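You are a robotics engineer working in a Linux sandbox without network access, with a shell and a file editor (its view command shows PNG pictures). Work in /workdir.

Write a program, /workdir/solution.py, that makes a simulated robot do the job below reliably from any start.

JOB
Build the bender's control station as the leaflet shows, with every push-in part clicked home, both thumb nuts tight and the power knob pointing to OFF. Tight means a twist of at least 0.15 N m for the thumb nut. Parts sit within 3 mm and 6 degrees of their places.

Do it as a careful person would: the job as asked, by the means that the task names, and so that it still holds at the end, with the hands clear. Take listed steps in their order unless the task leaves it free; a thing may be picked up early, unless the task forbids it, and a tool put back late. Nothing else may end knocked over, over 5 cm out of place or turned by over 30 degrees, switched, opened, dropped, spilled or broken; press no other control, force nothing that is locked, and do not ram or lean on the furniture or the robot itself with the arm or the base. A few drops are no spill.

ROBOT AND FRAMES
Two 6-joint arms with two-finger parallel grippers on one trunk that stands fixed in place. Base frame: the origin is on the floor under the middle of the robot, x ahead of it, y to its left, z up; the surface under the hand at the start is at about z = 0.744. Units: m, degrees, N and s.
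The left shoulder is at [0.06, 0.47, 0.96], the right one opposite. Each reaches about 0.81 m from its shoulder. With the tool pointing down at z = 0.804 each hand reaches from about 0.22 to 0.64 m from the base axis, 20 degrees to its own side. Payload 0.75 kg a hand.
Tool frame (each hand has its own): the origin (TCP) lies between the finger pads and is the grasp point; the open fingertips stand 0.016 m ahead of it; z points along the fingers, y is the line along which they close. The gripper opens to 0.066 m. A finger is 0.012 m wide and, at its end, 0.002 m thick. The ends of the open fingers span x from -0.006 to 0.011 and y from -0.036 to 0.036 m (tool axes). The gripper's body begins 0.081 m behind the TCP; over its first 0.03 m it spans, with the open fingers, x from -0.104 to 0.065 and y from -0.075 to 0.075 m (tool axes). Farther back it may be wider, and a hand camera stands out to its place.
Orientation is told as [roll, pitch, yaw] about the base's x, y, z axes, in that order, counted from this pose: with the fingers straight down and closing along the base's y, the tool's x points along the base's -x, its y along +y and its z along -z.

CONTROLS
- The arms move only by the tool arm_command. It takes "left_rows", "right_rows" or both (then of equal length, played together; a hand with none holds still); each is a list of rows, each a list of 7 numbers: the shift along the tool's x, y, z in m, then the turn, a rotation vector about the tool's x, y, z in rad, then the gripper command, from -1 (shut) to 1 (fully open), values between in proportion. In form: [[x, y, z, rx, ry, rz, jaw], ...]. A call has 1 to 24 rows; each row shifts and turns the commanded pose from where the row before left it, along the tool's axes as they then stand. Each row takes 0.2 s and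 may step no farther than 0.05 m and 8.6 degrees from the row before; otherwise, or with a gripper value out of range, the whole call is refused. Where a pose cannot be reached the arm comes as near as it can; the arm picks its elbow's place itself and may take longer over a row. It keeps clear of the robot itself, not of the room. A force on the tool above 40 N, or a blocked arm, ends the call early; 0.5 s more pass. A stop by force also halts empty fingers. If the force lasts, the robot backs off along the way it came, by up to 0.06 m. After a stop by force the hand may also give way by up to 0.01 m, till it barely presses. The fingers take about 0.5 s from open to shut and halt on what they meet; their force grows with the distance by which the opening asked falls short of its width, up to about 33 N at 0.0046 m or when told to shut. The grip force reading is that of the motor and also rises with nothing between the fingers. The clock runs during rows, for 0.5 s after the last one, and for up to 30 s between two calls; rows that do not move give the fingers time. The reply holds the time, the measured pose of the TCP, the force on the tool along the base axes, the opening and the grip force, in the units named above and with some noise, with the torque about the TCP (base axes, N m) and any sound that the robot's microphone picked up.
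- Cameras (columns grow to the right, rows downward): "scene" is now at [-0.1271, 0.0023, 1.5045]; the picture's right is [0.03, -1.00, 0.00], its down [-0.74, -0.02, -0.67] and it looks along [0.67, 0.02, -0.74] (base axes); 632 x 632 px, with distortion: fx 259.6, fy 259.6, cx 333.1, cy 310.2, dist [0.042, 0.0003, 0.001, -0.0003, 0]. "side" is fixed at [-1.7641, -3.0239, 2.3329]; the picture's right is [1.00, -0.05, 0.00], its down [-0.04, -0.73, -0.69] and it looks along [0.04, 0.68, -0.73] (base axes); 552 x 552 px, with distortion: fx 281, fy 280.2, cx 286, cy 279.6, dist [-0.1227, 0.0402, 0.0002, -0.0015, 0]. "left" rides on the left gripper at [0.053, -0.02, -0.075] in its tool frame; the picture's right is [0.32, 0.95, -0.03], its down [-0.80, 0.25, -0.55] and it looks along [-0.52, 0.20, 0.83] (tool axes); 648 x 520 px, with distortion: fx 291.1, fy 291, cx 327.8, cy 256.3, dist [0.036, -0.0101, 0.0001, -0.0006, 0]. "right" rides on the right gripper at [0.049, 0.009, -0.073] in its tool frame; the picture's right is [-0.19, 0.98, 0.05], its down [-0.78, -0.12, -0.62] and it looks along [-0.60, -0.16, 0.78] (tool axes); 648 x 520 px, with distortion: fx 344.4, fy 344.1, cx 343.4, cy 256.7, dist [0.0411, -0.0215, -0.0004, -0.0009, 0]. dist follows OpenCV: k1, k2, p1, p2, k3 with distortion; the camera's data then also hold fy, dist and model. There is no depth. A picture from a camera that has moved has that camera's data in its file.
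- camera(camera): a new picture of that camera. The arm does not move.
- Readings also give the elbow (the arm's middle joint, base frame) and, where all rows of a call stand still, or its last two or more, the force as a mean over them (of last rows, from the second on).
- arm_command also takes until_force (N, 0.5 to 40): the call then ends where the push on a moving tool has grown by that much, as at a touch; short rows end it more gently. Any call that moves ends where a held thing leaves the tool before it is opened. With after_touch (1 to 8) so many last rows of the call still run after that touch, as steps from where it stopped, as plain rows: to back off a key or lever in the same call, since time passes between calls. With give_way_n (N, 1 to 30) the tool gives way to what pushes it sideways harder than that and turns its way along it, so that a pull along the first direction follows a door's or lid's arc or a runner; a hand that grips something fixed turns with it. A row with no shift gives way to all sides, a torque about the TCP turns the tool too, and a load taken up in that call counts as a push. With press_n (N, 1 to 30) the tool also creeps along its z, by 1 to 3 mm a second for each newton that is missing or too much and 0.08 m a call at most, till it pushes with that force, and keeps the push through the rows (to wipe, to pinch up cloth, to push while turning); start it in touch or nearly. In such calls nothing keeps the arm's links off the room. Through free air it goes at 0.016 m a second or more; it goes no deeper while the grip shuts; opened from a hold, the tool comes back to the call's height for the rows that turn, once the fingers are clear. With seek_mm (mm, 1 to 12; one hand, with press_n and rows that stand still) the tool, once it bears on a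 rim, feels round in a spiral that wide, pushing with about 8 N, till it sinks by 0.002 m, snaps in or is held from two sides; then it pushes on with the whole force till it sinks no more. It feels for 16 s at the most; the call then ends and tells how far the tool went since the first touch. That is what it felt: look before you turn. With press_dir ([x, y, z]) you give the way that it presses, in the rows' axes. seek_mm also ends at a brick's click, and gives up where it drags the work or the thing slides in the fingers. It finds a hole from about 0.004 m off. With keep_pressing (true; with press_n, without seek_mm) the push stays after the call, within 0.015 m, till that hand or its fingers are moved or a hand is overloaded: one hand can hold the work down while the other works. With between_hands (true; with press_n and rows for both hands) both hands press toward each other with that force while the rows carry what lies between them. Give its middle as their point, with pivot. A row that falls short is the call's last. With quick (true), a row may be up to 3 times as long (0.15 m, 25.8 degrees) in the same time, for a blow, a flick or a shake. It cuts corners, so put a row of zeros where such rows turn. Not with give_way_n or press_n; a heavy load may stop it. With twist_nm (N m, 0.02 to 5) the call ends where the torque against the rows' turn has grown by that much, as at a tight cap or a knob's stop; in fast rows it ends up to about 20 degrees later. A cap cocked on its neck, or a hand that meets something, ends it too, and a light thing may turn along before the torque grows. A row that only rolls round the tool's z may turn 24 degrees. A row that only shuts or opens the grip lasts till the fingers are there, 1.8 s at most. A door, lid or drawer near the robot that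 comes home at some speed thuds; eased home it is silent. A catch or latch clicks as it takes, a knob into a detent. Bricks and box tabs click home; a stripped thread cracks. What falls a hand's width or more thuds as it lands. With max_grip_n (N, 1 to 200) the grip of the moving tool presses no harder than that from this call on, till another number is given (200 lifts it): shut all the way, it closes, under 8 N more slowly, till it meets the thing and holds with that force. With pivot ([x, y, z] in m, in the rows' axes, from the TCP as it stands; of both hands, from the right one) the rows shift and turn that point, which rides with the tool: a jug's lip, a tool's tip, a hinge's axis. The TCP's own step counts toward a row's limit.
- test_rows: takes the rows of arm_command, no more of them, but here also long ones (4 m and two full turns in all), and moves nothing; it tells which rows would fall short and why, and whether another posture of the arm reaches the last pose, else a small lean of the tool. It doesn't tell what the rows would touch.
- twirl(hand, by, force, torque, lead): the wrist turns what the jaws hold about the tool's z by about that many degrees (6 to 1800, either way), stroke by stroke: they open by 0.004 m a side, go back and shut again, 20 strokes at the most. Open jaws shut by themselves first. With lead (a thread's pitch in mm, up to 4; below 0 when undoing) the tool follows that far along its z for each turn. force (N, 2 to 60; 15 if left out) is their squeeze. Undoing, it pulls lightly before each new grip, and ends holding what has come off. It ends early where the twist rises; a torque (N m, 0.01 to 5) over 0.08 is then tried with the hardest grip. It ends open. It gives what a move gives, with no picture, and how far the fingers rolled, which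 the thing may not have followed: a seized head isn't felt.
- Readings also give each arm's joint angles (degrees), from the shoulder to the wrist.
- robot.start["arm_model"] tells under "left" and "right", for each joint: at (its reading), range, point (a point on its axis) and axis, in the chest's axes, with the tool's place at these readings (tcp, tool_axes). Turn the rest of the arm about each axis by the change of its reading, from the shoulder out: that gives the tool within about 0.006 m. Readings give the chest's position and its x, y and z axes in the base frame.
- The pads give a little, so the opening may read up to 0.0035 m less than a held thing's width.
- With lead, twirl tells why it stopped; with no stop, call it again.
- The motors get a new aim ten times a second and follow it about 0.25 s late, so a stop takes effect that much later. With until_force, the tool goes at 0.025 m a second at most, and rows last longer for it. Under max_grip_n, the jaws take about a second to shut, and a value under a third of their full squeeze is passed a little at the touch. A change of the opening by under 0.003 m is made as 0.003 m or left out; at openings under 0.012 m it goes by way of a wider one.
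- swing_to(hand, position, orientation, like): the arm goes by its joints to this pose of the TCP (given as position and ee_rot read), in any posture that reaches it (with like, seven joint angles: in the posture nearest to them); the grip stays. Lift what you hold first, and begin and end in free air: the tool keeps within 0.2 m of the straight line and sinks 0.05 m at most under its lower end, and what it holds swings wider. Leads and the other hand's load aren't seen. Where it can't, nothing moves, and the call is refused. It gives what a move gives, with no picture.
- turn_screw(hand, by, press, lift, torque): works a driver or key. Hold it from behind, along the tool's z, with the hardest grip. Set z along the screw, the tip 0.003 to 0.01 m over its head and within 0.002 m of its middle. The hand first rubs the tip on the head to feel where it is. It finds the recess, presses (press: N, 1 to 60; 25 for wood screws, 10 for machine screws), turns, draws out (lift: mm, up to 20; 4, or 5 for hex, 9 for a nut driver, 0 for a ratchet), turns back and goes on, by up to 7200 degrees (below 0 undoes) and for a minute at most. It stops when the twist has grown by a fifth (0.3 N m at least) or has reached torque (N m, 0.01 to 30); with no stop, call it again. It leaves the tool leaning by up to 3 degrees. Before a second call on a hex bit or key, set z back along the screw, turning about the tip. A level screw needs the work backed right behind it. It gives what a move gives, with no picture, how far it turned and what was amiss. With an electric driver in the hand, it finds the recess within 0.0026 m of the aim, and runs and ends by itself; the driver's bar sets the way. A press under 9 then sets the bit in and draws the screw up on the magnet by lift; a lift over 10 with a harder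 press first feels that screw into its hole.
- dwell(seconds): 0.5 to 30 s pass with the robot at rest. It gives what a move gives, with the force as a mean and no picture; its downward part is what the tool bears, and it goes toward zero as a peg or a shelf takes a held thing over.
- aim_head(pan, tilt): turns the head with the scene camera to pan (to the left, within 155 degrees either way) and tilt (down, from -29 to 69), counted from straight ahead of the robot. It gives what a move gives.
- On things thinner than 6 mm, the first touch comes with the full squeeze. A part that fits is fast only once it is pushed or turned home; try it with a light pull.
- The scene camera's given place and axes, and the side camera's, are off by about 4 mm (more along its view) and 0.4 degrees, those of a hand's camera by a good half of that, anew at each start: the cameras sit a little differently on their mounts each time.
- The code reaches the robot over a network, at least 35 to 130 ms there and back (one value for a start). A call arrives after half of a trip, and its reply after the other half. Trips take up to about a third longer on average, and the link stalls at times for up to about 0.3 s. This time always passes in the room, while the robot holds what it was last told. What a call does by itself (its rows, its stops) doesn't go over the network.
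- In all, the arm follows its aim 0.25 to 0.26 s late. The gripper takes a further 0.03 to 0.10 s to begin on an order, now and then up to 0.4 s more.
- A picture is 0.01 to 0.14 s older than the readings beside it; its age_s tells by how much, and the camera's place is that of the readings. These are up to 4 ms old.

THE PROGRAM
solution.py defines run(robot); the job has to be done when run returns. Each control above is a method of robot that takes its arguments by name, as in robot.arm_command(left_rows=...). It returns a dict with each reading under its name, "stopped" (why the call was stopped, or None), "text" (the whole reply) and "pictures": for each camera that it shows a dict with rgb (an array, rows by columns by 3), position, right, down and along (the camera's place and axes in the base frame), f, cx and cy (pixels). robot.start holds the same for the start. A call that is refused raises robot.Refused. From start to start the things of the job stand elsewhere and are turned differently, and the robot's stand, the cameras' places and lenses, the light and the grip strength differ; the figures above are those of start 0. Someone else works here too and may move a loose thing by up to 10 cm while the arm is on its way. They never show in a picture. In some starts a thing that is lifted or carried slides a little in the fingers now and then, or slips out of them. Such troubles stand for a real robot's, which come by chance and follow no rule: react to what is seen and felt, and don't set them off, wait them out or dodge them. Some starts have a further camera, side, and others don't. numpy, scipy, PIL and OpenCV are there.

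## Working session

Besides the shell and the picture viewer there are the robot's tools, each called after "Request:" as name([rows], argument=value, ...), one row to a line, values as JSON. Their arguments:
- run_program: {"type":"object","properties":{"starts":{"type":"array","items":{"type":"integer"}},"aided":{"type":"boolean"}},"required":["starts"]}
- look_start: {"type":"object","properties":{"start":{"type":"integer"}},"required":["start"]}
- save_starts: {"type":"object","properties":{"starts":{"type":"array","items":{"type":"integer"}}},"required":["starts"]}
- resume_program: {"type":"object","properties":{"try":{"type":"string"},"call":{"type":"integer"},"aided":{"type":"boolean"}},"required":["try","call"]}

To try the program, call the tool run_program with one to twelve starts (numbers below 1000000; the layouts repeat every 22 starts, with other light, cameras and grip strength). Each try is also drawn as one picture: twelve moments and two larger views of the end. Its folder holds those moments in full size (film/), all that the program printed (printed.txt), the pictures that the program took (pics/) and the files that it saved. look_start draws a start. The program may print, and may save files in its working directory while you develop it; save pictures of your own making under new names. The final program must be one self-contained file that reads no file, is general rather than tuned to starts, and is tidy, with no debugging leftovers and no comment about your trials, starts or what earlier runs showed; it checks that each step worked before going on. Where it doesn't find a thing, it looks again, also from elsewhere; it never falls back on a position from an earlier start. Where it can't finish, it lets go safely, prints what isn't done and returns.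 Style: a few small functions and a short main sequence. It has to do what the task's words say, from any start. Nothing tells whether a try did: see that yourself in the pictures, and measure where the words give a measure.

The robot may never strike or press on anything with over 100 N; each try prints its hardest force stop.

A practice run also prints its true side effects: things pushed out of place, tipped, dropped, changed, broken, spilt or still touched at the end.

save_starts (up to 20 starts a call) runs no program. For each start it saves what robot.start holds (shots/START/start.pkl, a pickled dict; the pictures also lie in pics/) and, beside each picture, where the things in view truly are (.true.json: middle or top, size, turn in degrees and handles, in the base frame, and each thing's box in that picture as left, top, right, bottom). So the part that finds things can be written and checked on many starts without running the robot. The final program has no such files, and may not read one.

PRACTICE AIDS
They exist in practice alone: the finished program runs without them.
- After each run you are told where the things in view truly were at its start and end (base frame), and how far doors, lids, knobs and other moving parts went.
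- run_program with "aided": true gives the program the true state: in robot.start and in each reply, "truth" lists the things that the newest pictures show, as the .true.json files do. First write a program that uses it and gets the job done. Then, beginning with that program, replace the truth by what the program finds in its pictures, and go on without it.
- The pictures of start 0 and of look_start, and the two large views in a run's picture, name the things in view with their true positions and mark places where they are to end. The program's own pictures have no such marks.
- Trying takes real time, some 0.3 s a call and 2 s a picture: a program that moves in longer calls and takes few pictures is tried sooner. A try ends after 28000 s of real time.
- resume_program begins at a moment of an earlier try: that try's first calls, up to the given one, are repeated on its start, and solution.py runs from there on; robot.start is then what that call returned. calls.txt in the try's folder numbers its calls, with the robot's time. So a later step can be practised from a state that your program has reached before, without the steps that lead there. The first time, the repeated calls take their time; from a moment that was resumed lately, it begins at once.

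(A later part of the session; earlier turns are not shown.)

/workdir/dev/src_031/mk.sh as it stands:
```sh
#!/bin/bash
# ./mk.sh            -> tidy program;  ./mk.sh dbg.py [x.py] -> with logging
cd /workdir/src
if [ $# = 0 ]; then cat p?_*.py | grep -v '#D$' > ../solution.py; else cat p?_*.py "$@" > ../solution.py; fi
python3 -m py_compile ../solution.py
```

```bash
cd /workdir; cat src/p9_main.py
```

```text
# ---------------------------------------------------------------- the job


def let_go(bench):
    """Sets down what is held and lifts the hands clear."""
    if hold := bench.hold:
        bench.rise(hold.arm)
        hold.look()
        set_down(hold, [hold.origin] + (free_poses(bench, hold.thing, hold.origin) if hold.thing in bench.loose else []), anyhow=True)
    for arm in bench.out:
        if arm.jaw == 0:
            arm.relax()
            arm.grip(arm.opening + 10)
        bench.rise(arm)


def recover(bench):
    """Frees the hands and finds the things that have moved or been lost."""
    let_go(bench)
    while bench.astray:
        bench.find_closely(bench.astray[0], bench.arms, NEAR_STANDS)
        bench.astray.pop(0)
    if bench.last_seen is not None:
        bench.find_parts()
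        bench.last_seen = None


def insist(bench, step, *details):
    """Repeats a step until it says that it is done, getting over what goes wrong on the way."""
    troubles, bench.shunned = [], []
    for _ in range(30):
        try:
            checkpoint(bench, step.__name__, *details)  #D
            recover(bench)
            if step(bench, *details):
                return
        except Failed as trouble:
            dbg('TROUBLE', trouble)  #D
            troubles.append(str(trouble))
            bench.shunned += [true_tool(arm.side, arm.errors, arm.goal) for arm in bench.out]
            if troubles.count(str(trouble)) > 5:
                raise Hopeless(trouble) from None
    raise Hopeless("it took too many moves")


def lift(bench, thing, arm, grasp, width):
    dbg('LIFT', thing.kind.name, thing.middle.round(), arm.side, 'lean %.0f' % (180 - tilt_of(thing.pose @ grasp) / DEG), (arm.joints(thing.pose @ grasp) / DEG).round())  #D
    hold = pick(bench, thing, arm, grasp, width)
    arm.line(shift(z=45) @ arm.tool, 10)
    dbg(' lifted', thing.kind.name, arm.force)  #D
    hold.look()
    return hold


def drag(bench, big, goals):
    """Slides a big thing toward one of the goals, or first takes a part out of its way."""
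    goal, bench.reserved, in_way, *grip = plan_drag(bench, big, goals)
    dbg('DRAG', big.kind.name, tw(goal), [p.kind.name for p in in_way], grip[0].side, tw(grip[1] @ DOWN))  #D
    if in_way:
        thing, *grip, stop = next_carry(bench, in_way)
        return set_down(lift(bench, thing, *grip), stop)
    hold = pick(bench, big, *grip)
    bench.hold, bench.astray, bench.reserved = None, [big], []
    for T in blend(big.pose, goal, np.arange(1, 5) / 4):
        hold.arm.line(hold.tool_for(T), 10, touching=True)
        dbg('  drag', off(hold.pose, T), hold.arm.force, hold.arm.opening)  #D
    hold.arm.line(shift(*(goal - hold.pose)[:2, 3].clip(-20, 20)) @ hold.tool_for(goal), 5, touching=True)
    hold.release(16)


def fit(bench, kind, at):
    """Makes the next move toward having a thing of the kind in the seat; tells whether it sits there."""
    station, things = bench.station, [thing for thing in bench.loose + [bench.cover] if thing.kind is kind]
    if not things:
        return bench.find_parts(kind)
    if goals := handy_places(station):
        return drag(bench, station, goals)
    if kind is COVER_KIND and plan(bench, bench.cover, station.seat(at))[0] == np.inf:
        return drag(bench, bench.cover, nearer_places(bench.cover))
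    thing, *grip, stop = next_carry(bench, things, station.seat(at))
    hold = lift(bench, thing, *grip)
    if stop:
        return set_down(hold, stop)
    if kind is COVER_KIND:
        put_cover_on(hold, at)
        bench.station, bench.astray = thing, [thing]
        return True
    (start_nut if kind is NUT_KIND else push_in)(hold, at)
    bench.loose.remove(thing)
    station.fitted.append((kind, at))
    return True


def run(robot):
    robot = Spy(robot)  #D
    steps = [(kind, at) for kind in INNER + [COVER_KIND, NUT_KIND] + OUTER for at in kind.seats]
    bench = Bench(robot)  #T
    bench = restore(robot, RESUME, steps) if RESUME else Bench(robot)  #D
    try:
        bench.survey()  #T
        RESUME or bench.survey()  #D
        while steps:
            kind, at = steps[0]
            insist(bench, fit, kind, at)
            if kind is NUT_KIND:
                insist(bench, tighten, at)
            steps.pop(0)
        print("The control station is built.")
    except (Failed, Hopeless, robot.Refused) as trouble:
        print(f"Stopped, as {trouble}. Not done:", ", ".join(kind.name for kind, _ in steps))
    with suppress(Failed, robot.Refused):
        let_go(bench)
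        final_look(bench)  #D
        bench.park()
```

```bash
cd /workdir; cat src/p7_plan.py; cat src/mk.sh; cat src/x2.py src/x3.py
```

```text
# ---------------------------------------------------------------- planning

REGRASP, ELBOW_ROOM = 60, box(305, 185, 0, 9)


class Relief:
    """How high things stand over each millimetre of the table, with several margins round them."""

    def __init__(self, solids, table, shunned=()):
        self.table, self.shunned, self.maps = table, shunned, {margin: np.zeros((1600, 1100), np.uint8) for margin in (1, 3, 7, 14)}
        for solid in sorted(solids, key=lambda solid: solid[:, 2].max()):
            outline = cv2.convexHull((solid[:, :2] + (0, 800)).round().astype(np.int32))
            height = int(np.clip(round(solid[:, 2].max() - table), 0, 255))
            for margin, heights in self.maps.items():
                cv2.polylines(cv2.fillConvexPoly(heights, outline, height), [outline], True, height, 2 * margin)

    def clearance(self, points, margin):
        x, y = (points[..., 0] + 0.5).clip(0, 1099).astype(int), (points[..., 1] + 800.5).clip(0, 1599).astype(int)
        return (points[..., 2] - self.table - self.maps[margin][y, x]).min(-1)

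    def strain(self, arm, tools, openings, lenient=False):
        """How awkward each tool pose is; endless where it is out of reach or the hand would hit something."""
        lean = 180 - tilt_of(tools) / DEG
        above = shift(z=np.maximum(self.table + CRUISE - tools[:, 2, 3], 35)) @ tools
        room = np.minimum(slack(arm.joints(tools)), slack(arm.joints(above)) + 2 * DEG) / DEG
        cost = np.where((room > 2 - 3 * lenient) & (lean < 62 + 5 * lenient), 0.4 * lean + (lean - 25).clip(0) + 1.5 * (14 - room).clip(0), np.inf)
        for T in self.shunned:
            cost += 60 * (norm((tools - T)[:, :3, 3], axis=1) < 25) * (1 - norm((tools - T)[:, :3, :3], axis=(1, 2)) / 2).clip(0)
        index = np.flatnonzero(cost < np.inf)
        fingers = np.concatenate([(FINGER_POINTS + np.outer(openings[index] / 2, (0, 1, 0))[:, None]) * (1, side, 1) for side in (1, -1)], 1)
        fingers, body = apply(tools[index], fingers), apply(tools[index], arm.body)
        for points, margin, gap, price in ((fingers, 1, 1.2, np.inf), (fingers, 3, 1.2, 25), (fingers, 7, 1.2, 8),
                                           (body, 3 if lenient else 7, 0 if lenient else 4, np.inf), (body, 14, 12, 15)):
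            cost[index] += np.where(self.clearance(points, margin) < gap, price, 0)
        return cost

    def free_spots(self):
        """Places spread over the table where a part can be set down with room round it."""
        room = cv2.distanceTransform(np.uint8(self.maps[1] == 0), cv2.DIST_L2, 5)[::5, ::5]
        y, x = np.indices(room.shape) * 5 - np.array([800, 0])[:, None, None]
        spots = {np.argmax(np.minimum(room, 60) - np.hypot(x - u, y - v) / 2) for u in (270, 370, 470, 570) for v in range(-420, 421, 70)}
        return [np.array([x.flat[k], y.flat[k], self.table]) for k in sorted(spots) if room.flat[k] > 42]


def relief_of(bench, without, more=()):
    things = [thing for thing in [bench.cover, bench.base] + bench.loose if thing not in without]
    leaflet = [apply(bench.leaflet.pose, solid * bench.leaflet.scale) for solid in LEAFLET_ROOM]
    return Relief([solid for thing in things for solid in thing.solids] + leaflet + SURROUNDINGS + list(more), bench.cal.table, bench.shunned)


def spots_for(bench, thing):
    return relief_of(bench, [thing], bench.reserved + bench.cleared + [apply(bench.station.pose, ELBOW_ROOM)]).free_spots()


def free_poses(bench, thing, T):
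    """Poses on the free spots for a part that keeps the tilt of T."""
    return [thing.kind.lying(pose(T[:3, :3]), yaw * DEG, at, thing.scale) for at in spots_for(bench, thing) for yaw in range(0, 360, 30)]


def grasp_costs(bench, relief, kind, T, seating=False, askew=True):
    """What each grasp on a thing at T costs, by arm, by alike turn and by grasp."""
    costs = []
    for arm in bench.arms:
        tools, widths, poor = kind.grasps(arm, round(bench.cal.scale, 2))
        tools = T @ tools
        cost = np.where((abs(tools[:, 2, 1]) < 0.2) & (askew | (poor < ASKEW)), poor, np.inf)
        if seating:
            cost += seating_cost(kind, tools)
        some = cost < np.inf
        cost[some] += relief.strain(arm, tools[some], widths[some] + (5 if seating else 10))
        costs.append(cost.reshape(kind.turns, -1))
    return np.float32(costs)


def seating_cost(kind, tools):
    """Parts are pushed home with the hand nearly upright; a nut needs it quite upright."""
    lean = 180 - tilt_of(tools) / DEG
    if kind is COVER_KIND:
        return 0 * lean
    return np.where(lean < (3 if kind is NUT_KIND else 39), 4 * (lean - 20).clip(0), np.inf)


def plan(bench, thing, seat=None):
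    """The first carry on a thing's best way to the seat, or to a free spot: cost, arm, grasp, width, and its poses at a stop."""
    kind, tilt, relief, scale = thing.kind, tilt_of(thing.pose), relief_of(bench, [thing]), bench.cal.scale
    if bench.station.covers(thing.middle) and tilt > 0.15:
        return plan_rescue(bench, thing)
    tools, widths, _ = kind.grasps(bench.arms[0], round(scale, 2))
    here = grasp_costs(bench, relief, kind, thing.pose)
    onward, first, stops = np.full_like(here[:, 0], np.inf), np.full(here[:, 0].shape, -1), []
    if seat is not None:
        onward = grasp_costs(bench, relief, kind, seat, seating=True, askew=False).min(1)
    if kind in PARTS and here.min() < np.inf and (here + onward[:, None]).min() > here.min() + REGRASP + 20:
        spots = spots_for(bench, thing)
        stops = [kind.lying(rest, yaw * DEG, at, scale) for rest in kind.rests if tilt_of(rest) < tilt + 0.3 for at in spots
                 for yaw in range(0, 360 // (kind.turns if abs(rest[2, 2]) > 0.99 else 1), 30)]
        handy = np.tile(here.min((0, 1)) < here.min() + 30, kind.turns) if tilt < 2 else abs(tools[:, 1, 1]) > 0.99
        there = np.array([grasp_costs(bench, relief, kind, T, askew=handy).min(1) for T in stops])
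        there += np.reshape([norm(T[:3, 3] - thing.middle) / 60 for T in stops], (-1, 1, 1))
        for _ in range(3):
            rest_of_way = (there + onward).min((1, 2)) + REGRASP if seat is not None else 200 * tilt_of(np.array(stops))
            by_stop = there + rest_of_way[:, None, None]
            first, onward = np.where(by_stop.min(0) < onward, by_stop.argmin(0), first), np.minimum(by_stop.min(0), onward)
    total = here + onward[:, None]
    side, turned, grasp = np.unravel_index(total.argmin(), total.shape)
    if total.min() == np.inf and tilt > 0.3:
        return plan_rescue(bench, thing)
    index, stop = turned * total.shape[2] + grasp, first[side, grasp]
    return total.min(), bench.arms[side], tools[index], widths[index], [] if stop < 0 else list(kind.alike(stops[stop]))


def plan_rescue(bench, thing, stretch=False):
    """A rough grasp across a part that has fallen awkwardly or far off, to take it to a free spot as it lies."""
    relief = relief_of(bench, [thing])
    raised, yaw, lean, roll = np.mgrid[-6:13:2, 0:360:15, -66:67:6, -30:31:15].reshape(4, -1)
    tools = pose(at=thing.middle) @ flat(0, 0, raised, yaw * DEG) @ turn(Y, lean * DEG) @ turn(X, roll * DEG) @ DOWN @ shift(-4, 0, -10 - 3 * stretch)
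    tools, widths = centred(tools, np.vstack(thing.solids))
    between = relief.clearance(apply(tools, np.vstack([on_fingers(FINGER[:4], gap) for gap in range(0, 25, 6)]).reshape(-1, 3)), 1)
    poor = np.where(between > 2, 500 + 3 * widths + 3 * abs(raised + 3) + 2 * abs(roll), np.inf)
    costs = np.array([relief.strain(arm, tools, widths + 12, stretch) for arm in bench.arms]) + poor
    side, index = np.unravel_index(costs.argmin(), costs.shape)
    return costs.min(), bench.arms[side], inv(thing.pose) @ tools[index], widths[index] + 2, free_poses(bench, thing, thing.pose)


def next_carry(bench, things, seat=None):
    """The best first carry for one of the things; where none can be gripped, one that takes a neighbour away."""
    (cost, *carry), thing = min(((plan(bench, thing, seat), thing) for thing in things), key=lambda option: option[0][0])
    if cost < np.inf:
        return thing, *carry
    inward = thing.middle + 40 * unit(min((at - thing.middle for at in SHOULDER.values()), key=norm))
    bench.cleared = [rod(260, 0, TABLE + 30, *inward[:2])]
    for other in sorted(bench.loose, key=lambda other: norm(other.middle - inward)):
        if other is not thing and norm(other.middle - inward) < 140:
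            cost, *carry = plan(bench, other)
            if cost < np.inf:
                return other, *carry
    cost, *carry = plan_rescue(bench, thing, stretch=True)
    if cost == np.inf:
        raise Failed(f"the {thing.kind.name} cannot be reached")
    return thing, *carry


def handy_places(station):
    """Priced places where both hands reach the station; none if it stands well already."""
    if norm(station.pose[:2, 3] - (335, 0)) < 62 and abs(wrap(yaw_of(station.pose) + np.pi / 2)) < 30 * DEG:
        return []
    return [(flat(x, y, station.pose[2, 3], -np.pi / 2), (x + abs(y)) / 2) for x, y in product((315, 335, 355), (-35, 0, 35))]


def nearer_places(thing):
    """Priced places a little way off, the cheaper the nearer they are to an easy reach."""
    places = [shift(*at) @ thing.pose @ turn(Z, yaw * DEG) for at in ring(140, 0, n=12) for yaw in (-15, 15)]
    return [(T, abs(min(norm((T[:3, 3] - at)[:2]) for at in SHOULDER.values()) - 450)) for T in places]


def plan_drag(bench, thing, goals):
    """The best way to pull a big thing to one of the priced goals: goal, floor swept, parts in the way, arm, grasp, width."""
    moved, options = [thing, bench.base] if thing is bench.station else [thing], []
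    others = np.vstack([apply(big.pose, big.kind.shape.points * big.scale) for big in bench.big if big not in moved])
    for goal, price in goals:
        way = blend(thing.pose, goal, np.linspace(0, 1, 7))
        swept = list(apply(way, box(260, 140, 0, 9) * thing.scale)) + [apply(goal, ELBOW_ROOM)]
        floor = Relief(swept, bench.cal.table)
        in_way = [part for part in bench.loose if floor.clearance(np.vstack(part.solids), 7) < -4]
        relief = relief_of(bench, in_way + moved)
        costs = np.max([grasp_costs(bench, relief, thing.kind, T) for T in way], 0).reshape(2, -1)
        side, grasp = np.unravel_index(costs.argmin(), costs.shape)
        tools, widths, _ = thing.kind.grasps(bench.arms[side], round(thing.scale, 2))
        price += costs.min() + 20 * len(in_way) + 200 * (floor.clearance(others, 1) < -4)
        options.append((price, goal, swept, in_way, bench.arms[side], tools[grasp], widths[grasp]))
    cost, *best = min(options, key=lambda option: option[0])
    if cost == np.inf:
        raise Failed(f"the {thing.kind.name} cannot be reached")
    return best
#!/bin/bash
# ./mk.sh            -> tidy program;  ./mk.sh dbg.py [x.py] -> with logging.  Lines ending #D: debug only; #T: tidy only
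cd /workdir/src
if [ $# = 0 ]; then cat p?_*.py | grep -v '#D$' | sed 's/  #T$//' > ../solution.py; else cat p?_*.py "$@" | grep -v '#T$' > ../solution.py; fi
python3 -m py_compile ../solution.py
# deliberate drops, to test the recovery
START = int(os.getcwd().split('start')[-1]) if 'start' in os.getcwd() else None
DROPS = []
def drop(hold, phase):
    key = (hold.thing.kind.name.split()[-1], phase)
    for d in DROPS:
        if d[1] == phase and d[0] in hold.thing.kind.name:
            DROPS.remove(d); dbg('TEST DROP', hold.thing.kind.name, phase, hold.pose[:3, 3].round())
            hold.arm.grip(hold.width + 5); hold.arm.send([], rest=2); hold.arm.grip(0); return
_hover, _land, _lift, _run = hover, Hold.land, lift, run
def hover(hold, at):
    seat = _hover(hold, at); drop(hold, 'hover'); return seat
def land(hold, T):
    hold.lower(shift(3, 2) @ T, [12, 6, 3]) if any(d[1] == 'rim' and d[0] in hold.thing.kind.name for d in DROPS) else 0
    drop(hold, 'rim'); return _land(hold, T)
Hold.land = land
def lift(bench, thing, *a):
    hold = _lift(bench, thing, *a); drop(hold, 'lift')
    if any(d[1] == 'carry' and d[0] in hold.thing.kind.name for d in DROPS):
        bench.rise(hold.arm, 10); T = hold.arm.tool.copy(); T[:2, 3] += (bench.station.middle[:2] - T[:2, 3]) * RNG.uniform(0.3, 0.9)
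        if slack(hold.arm.joints(T)) > 0: hold.arm.swing(T)
        drop(hold, 'carry')
    return hold
def run(robot):
    global RNG
    RNG = np.random.default_rng(int(abs(robot.start['pictures']['scene']['f']) * 1e4) + SEED)
    names = ['relay', 'fuse', 'green contact', 'red contact', 'nut', 'bulb', 'lens', 'knob', 'green button', 'black button', 'stop']
    DROPS[:] = [(n, RNG.choice(['lift', 'carry', 'carry', 'hover', 'rim'])) for n in RNG.choice(names, 4, replace=False)]
    dbg('TEST PLAN', *['%s/%s' % d for d in DROPS]); _run(robot)
SEED = 2
RESUME = '043_start89/c1547'
```

```bash
cd /workdir; cat src/p8_skills.py
```

```text
# ---------------------------------------------------------------- handling


class Hold:
    """A thing in a hand."""

    def __init__(self, bench, arm, thing, grasp):
        self.bench, self.arm, self.thing, self.width = bench, arm, thing, arm.opening + 1.3
        self.origin, self.held = thing.pose, inv(arm.tool) @ thing.pose
        self.held[1, 3] -= (self.held @ grasp)[1, 3]

    @property
    def pose(self):
        return self.arm.tool @ self.held

    def tool_for(self, T):
        return T @ inv(self.held)

    def feel(self):
        if self.arm.opening < 6:
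            self.thing.pose, self.bench.hold = self.pose, None
            self.bench.lose(self.thing)

    def look(self):
        """Sees how the thing sits in the fingers now."""
        self.feel()
        view, thing = self.arm.look(), self.thing
        guess = view.tool @ self.held
        fast = refine(view, thing.kind.shape, guess, thing.scale, (3, 2, 1.5, 1, 1), HELD_FAST, view.tool)
        slid = max((refine(view, thing.kind.shape, shift(z=-drop) @ guess, thing.scale, (5, 4, 3, 3, 2, 2, 1.5, 1, 1), SLID, view.tool)
                    for drop in (-3, 0, 3, 6, 9)), key=lambda fit: fit[1])
        T = (slid if slid[1] > fast[1] + 0.15 else fast)[0]
        dbg(' held', thing.kind.name, '%.2f %.2f' % (fast[1], slid[1]), 'SLID' * (T is slid[0]), off(inv(view.tool) @ fast[0], self.held)[[0, 1, 5]], off(inv(view.tool) @ slid[0], self.held), '%.1f' % self.arm.opening); snap('held', view, [(thing.kind.shape, T, thing.scale)], thing.kind.name, guess)  #D
        self.held, thing.pose = inv(view.tool) @ T, T
        return view

    def gauge(self):
        """Sees the station and the thing. One camera hardly tells how low and how straight it hangs, so the other hand looks too."""
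        thing, near, fits = self.thing, self.look(), []
        self.bench.check(near, self.bench.station, thing.solids)
        side = self.bench.watch(self)
        grip = pose(near.tool[:3, :3], apply(thing.pose, thing.kind.grip * thing.scale))
        for depth, pitch in product(np.arange(-6, 6.1, 0.75), range(-16, 17, 4)):
            T = pose(at=unit((grip - near.camera)[:3, 3]) * depth) @ grip @ turn(Y, pitch * DEG) @ inv(grip) @ thing.pose
            T, score, _ = refine(near, thing.kind.shape, T, thing.scale, (3, 2, 1.5), HELD_FAST, near.tool)
            score += 2 * refine(side, thing.kind.shape, T, thing.scale, (1, 1), EXACTLY)[1]
            fits.append((score - abs(pitch) / 60 - abs(depth) / 100, T))
        was = thing.pose  #D
        thing.pose = max(fits, key=lambda fit: fit[0])[1]
        self.held = inv(near.tool) @ thing.pose
        dbg(' gauge', off(inv(near.tool) @ thing.pose, inv(near.tool) @ was)[[0, 2, 4]], '%.2f' % max(f[0] for f in fits)); snap('watch', side, [(thing.kind.shape, thing.pose, thing.scale), (self.bench.station.kind.shape, self.bench.station.pose, thing.scale)], thing.kind.name, was)  #D

    def best_of(self, poses, extra=0, anyhow=False):
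        """Of poses for the thing, the one that is easiest for the hand."""
        tools = self.tool_for(np.array(poses))
        cost = relief_of(self.bench, [self.thing]).strain(self.arm, shift(z=3) @ tools, np.full(len(tools), self.width + 4), lenient=True)
        cost = cost + 300 * abs(tools[:, 2, 1]) + extra
        if cost.min() == np.inf and not anyhow:
            raise Failed(f"the {self.thing.kind.name} sits badly in the hand")
        return poses[cost.argmin()]

    def carry(self, T):
        hang = self.arm.tool[2, 3] - apply(self.pose, self.thing.kind.shape.corners * self.thing.scale)[:, 2].min()
        self.bench.travel(self.arm, self.tool_for(T), max(hang - 20, 0))
        self.feel()

    def lower(self, T, heights, touching=False):
        self.arm.follow(self.arm.joints(self.tool_for(shift(z=heights) @ T)), touching)
        self.feel()
        return (self.pose - T)[:3, 3]

    def land(self, T):
        """Comes down on T until the thing touches or has sunk in. The shoulder sticks most, so it alone moves at the end."""
        arm = self.arm
        above, q = arm.joints(self.tool_for(shift(z=[12, 0]) @ T))
        arc = jacobian(arm.side, q + arm.errors[:6], self.held[:3, 3])[:3] @ LIFTER
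        self.lower(T, [24, 22, 20, 18])
        for _ in range(5):
            arm.follow([above, *np.linspace(above, q + 4 * LIFTER / arc[2], 6)])
            miss = (self.pose - T)[:3, 3]
            if arm.force[2] > TOUCH:
                dbg('  land early', _, miss, arm.force)  #D
                return -miss[2]
            if norm(miss - arc * miss[2] / arc[2]) < 0.7:
                break
        free = min(arm.force[2], 3)
        for heights in [2.5, 1, -0.5, -2, -3.5], [-5, -6.5], [-8, -9.5]:
            arm.follow(q + np.outer(heights, LIFTER) / arc[2], touching=True)
            sunk = (T - self.pose)[2, 3]
            if sunk > 2.5 or arm.force[2] > free + 3.5:
                break
        e = (self.pose - T)[:3, 3]; dbg('  land', _, (miss - arc * miss[2] / arc[2])[:2], '%.1f' % miss[2], '->', (e - arc * e[2] / arc[2])[:2], 'sunk %.1f' % sunk, heights[-1], free, arm.force)  #D
        self.feel()
        return sunk

    def press(self, force):
        done = self.arm.bear(self.arm.tool, self.held[:3, 3], force, rest=2)
        self.feel()
        return done

    def release(self, gap):
        self.arm.relax()
        self.thing.pose, self.bench.hold = self.pose, None
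        self.arm.grip(self.width + gap)
        self.arm.line(self.arm.tool @ shift(z=-50), 10)


def reach_for(bench, thing, arm, grasp, width):
    """Sets the open fingers round the thing, after a close look at it."""
    arm.jaw, expected = width + 12, thing.pose
    bench.travel(arm, thing.pose @ grasp @ shift(z=-50))
    bench.check(arm.look(), thing)
    goal = thing.pose @ grasp
    if norm(twist(inv(goal) @ expected @ grasp) / (6, 6, 6, 0.35, 0.35, 0.35)) > 1:
        raise Failed(f"the {thing.kind.name} has moved")
    for back in 28, 18, 9, 3, 0:
        arm.line(goal @ shift(z=-back), 5)
    for _ in range(3):
        if (abs(twist(inv(goal) @ arm.tool)[:3]) > (1, 2, 1)).any():
            arm.follow(arm.joints(goal @ shift(z=[-7, -7, -4, -2, 0])))
    dbg(' grip', tw(inv(goal) @ arm.tool), arm.force)  #D
    if norm((goal - arm.tool)[:3, 3]) > 7:
        raise Failed(f"the hand does not get to the {thing.kind.name}")


def pick(bench, thing, arm, grasp, width):
    reach_for(bench, thing, arm, grasp, width)
    arm.grip(0, max_grip_n=200)
    dbg(' gripped %.1f of %.1f' % (arm.opening, width), tw(inv(thing.pose @ grasp) @ arm.tool), 'N', arm.robot.last[arm.side + '_gripper_force'])  #D
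    if not 0.4 * width + 1 < arm.opening < width + 3:
        bench.lose(thing)
    bench.hold = Hold(bench, arm, thing, grasp)
    return bench.hold


def set_down(hold, poses, anyhow=False):
    bench, thing = hold.bench, hold.thing
    T = hold.best_of(poses, anyhow=anyhow)
    hold.carry(shift(z=30) @ T)
    hold.look()
    for heights in [22, 16], [12, 8], [6, 4]:
        hold.lower(T, heights)
    for height in range(1, -12, -3):
        hold.lower(T, [height + 1.5, height], touching=True)
        if hold.arm.force[2] > 4.5:
            break
    dbg(' put', off(hold.pose, T), hold.arm.force)  #D
    hold.release(12)
    thing.pose = T
    bench.check(hold.arm.look(), thing)


def spiral(count):
    k = np.arange(count)
    return shift(0.4 * np.sqrt(k) * np.cos(2.4 * k), 0.4 * np.sqrt(k) * np.sin(2.4 * k))


def hover(hold, at):
    """Brings the thing over its seat and looks at both; gives the pose in which it is to sit."""
    station, kind = hold.bench.station, hold.thing.kind
    poses = kind.alike(station.seat(at))
    wound = HANDED[hold.arm.side] * hold.arm.joints(hold.tool_for(poses))[:, 5] / DEG
    seat = inv(station.pose) @ hold.best_of(poses, 5 * abs(wound + 135) * (kind is NUT_KIND))
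    hold.carry(station.pose @ seat @ shift(z=kind.rim + 26))
    if kind is COVER_KIND:
        hold.look()
    else:
        hold.gauge()
    return station.pose @ seat


def bear_down(hold, seat, rim):
    """Presses ever harder until the part clicks, or turns out to be on the rim; tells whether it is home."""
    arm, heights = hold.arm, []
    for force in range(4, 37, 4):
        done = hold.press(force)
        *aside, height = (hold.pose - seat)[:3, 3]
        heights.append(height)
        dbg('  press', force, off(hold.pose, seat)[:3], arm.force)  #D
        missed = height > rim - 1.5 and (norm(aside) > 3.5 or (force >= 16 and height > heights[-3] - 0.6))
        if arm.clicked or missed or not done or arm.force[2] > 32:
            break
    if not arm.clicked:
        arm.relax()
    return arm.clicked


def push_in(hold, at):
    """Feels the part into its seat and presses it home."""
    rim = hold.thing.kind.rim * hold.thing.scale
    for offset in spiral(6):
        seat, hold.arm.clicked = hover(hold, at), False
        if hold.land(offset @ seat @ shift(z=rim)) > -2.5 and bear_down(hold, seat, rim):
            return hold.release(6)
    raise Failed(f"the {hold.thing.kind.name} does not go in")


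def put_cover_on(hold, at):
    seat = hover(hold, at)
    for offset in spiral(10):
        if hold.land(offset @ seat @ shift(z=COVER_KIND.rim + 1)) > 2.5:
            hold.lower(seat, [6, 4, 2, 0, -2, -4], touching=True)
            hold.look()
            dbg('  cover', off(hold.pose, seat), hold.arm.force)  #D
            if (hold.pose - seat)[2, 3] < 2 and tilt_of(hold.pose) < DEG:
                return hold.release(12)
    raise Failed("the cover does not go on")


def start_nut(hold, at):
    """Turns the nut on its stud until a light pull shows that the thread has caught."""
    arm, seat = hold.arm, hover(hold, at)
    for offset in spiral(6):
        hold.lower(seat, [30, 33, 36])
        free = arm.force[2]
        hold.land(offset @ seat @ shift(z=NUT_KIND.rim))
        for angle in np.arange(0, 271, 45) * DEG:
            T = flat(*hold.pose[:3, 3], yaw_of(seat) - angle)
            arm.bear(hold.tool_for(T), hold.held[:3, 3], 2, rows=6)
            dbg('  thread', tw(inv(seat) @ hold.pose), arm.force, arm.torque)  #D
        low = hold.pose
        for height in range(4, 21, 2):
            rise = hold.lower(low, [height - 1, height], touching=True)[2]
            held_back = arm.force[2] < free - 2.5
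            dbg('  pull', height, '%.1f' % rise, free, arm.force)  #D
            if held_back or rise > 4:
                break
        if held_back or rise <= 4:
            return hold.release(12)
    raise Failed("the thumb nut does not catch its thread")


def grip_nut(arm, angle, force):
    """Takes a new grip with the wrist rolled back. The hand stays where the nut has drawn it, which centres it."""
    arm.relax()
    arm.grip(36)
    arm.roll(angle)
    arm.grip(0, max_grip_n=force)


def turn_nut(arm, angle, **options):
    done = arm.opening > 18 and arm.roll(angle, 15 * DEG, **options)
    if arm.opening < 18:
        raise Failed("the fingers have missed the thumb nut")
    return done


def wrench(arm, idle):
    """Turns on in small steps; tells whether the nut stood firm against well over the twist asked for."""
    grip_nut(arm, -60 * DEG, 200)
    twists = [0]
    for angle in np.arange(-58, -20, 2) * DEG:
        turn_nut(arm, angle)
        twists.append(arm.torque - idle)
        dbg('  wrench %.1f' % (arm.q[5] / DEG), arm.torque, arm.force, '%.1f' % arm.opening)  #D
        if min(twists[-2:]) > 0.31 or min(twists[-6:]) > 0.21:
            return True
    return False


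def tighten(bench, at):
    """Runs the nut down its stud stroke by stroke; tells whether it is tight."""
    station, idle = bench.station, [0.03]
    top = apply(station.seat(at), (0, 0, 22))
    arm = max(bench.arms, key=lambda arm: slack(arm.joints(leaning(top, arm.bearing(top), 0))))
    reach_for(bench, station, arm, inv(station.pose) @ leaning(top, arm.bearing(top), 0, -135 * DEG), 26)
    for stroke in range(14):
        grip_nut(arm, -135 * DEG, 24)
        p = tw(inv(station.seat(at)) @ arm.tool @ DOWN)[:3]; w = arm.opening  #D
        free = turn_nut(arm, 135 * DEG, twist_nm=0.12)
        dbg('  stroke', p, tw(inv(station.seat(at)) @ arm.tool @ DOWN)[:3], '%.0f' % (arm.q[5] / DEG), arm.torque, arm.force, '%.1f %.1f' % (w, arm.opening))  #D
        if stroke and norm(arm.tool[:3, 3] - top) > 3.5:
            break
        if free and arm.torque < 0.1:
            idle.append(arm.torque)
        elif wrench(arm, np.median(idle)):
            return True
    return False
```

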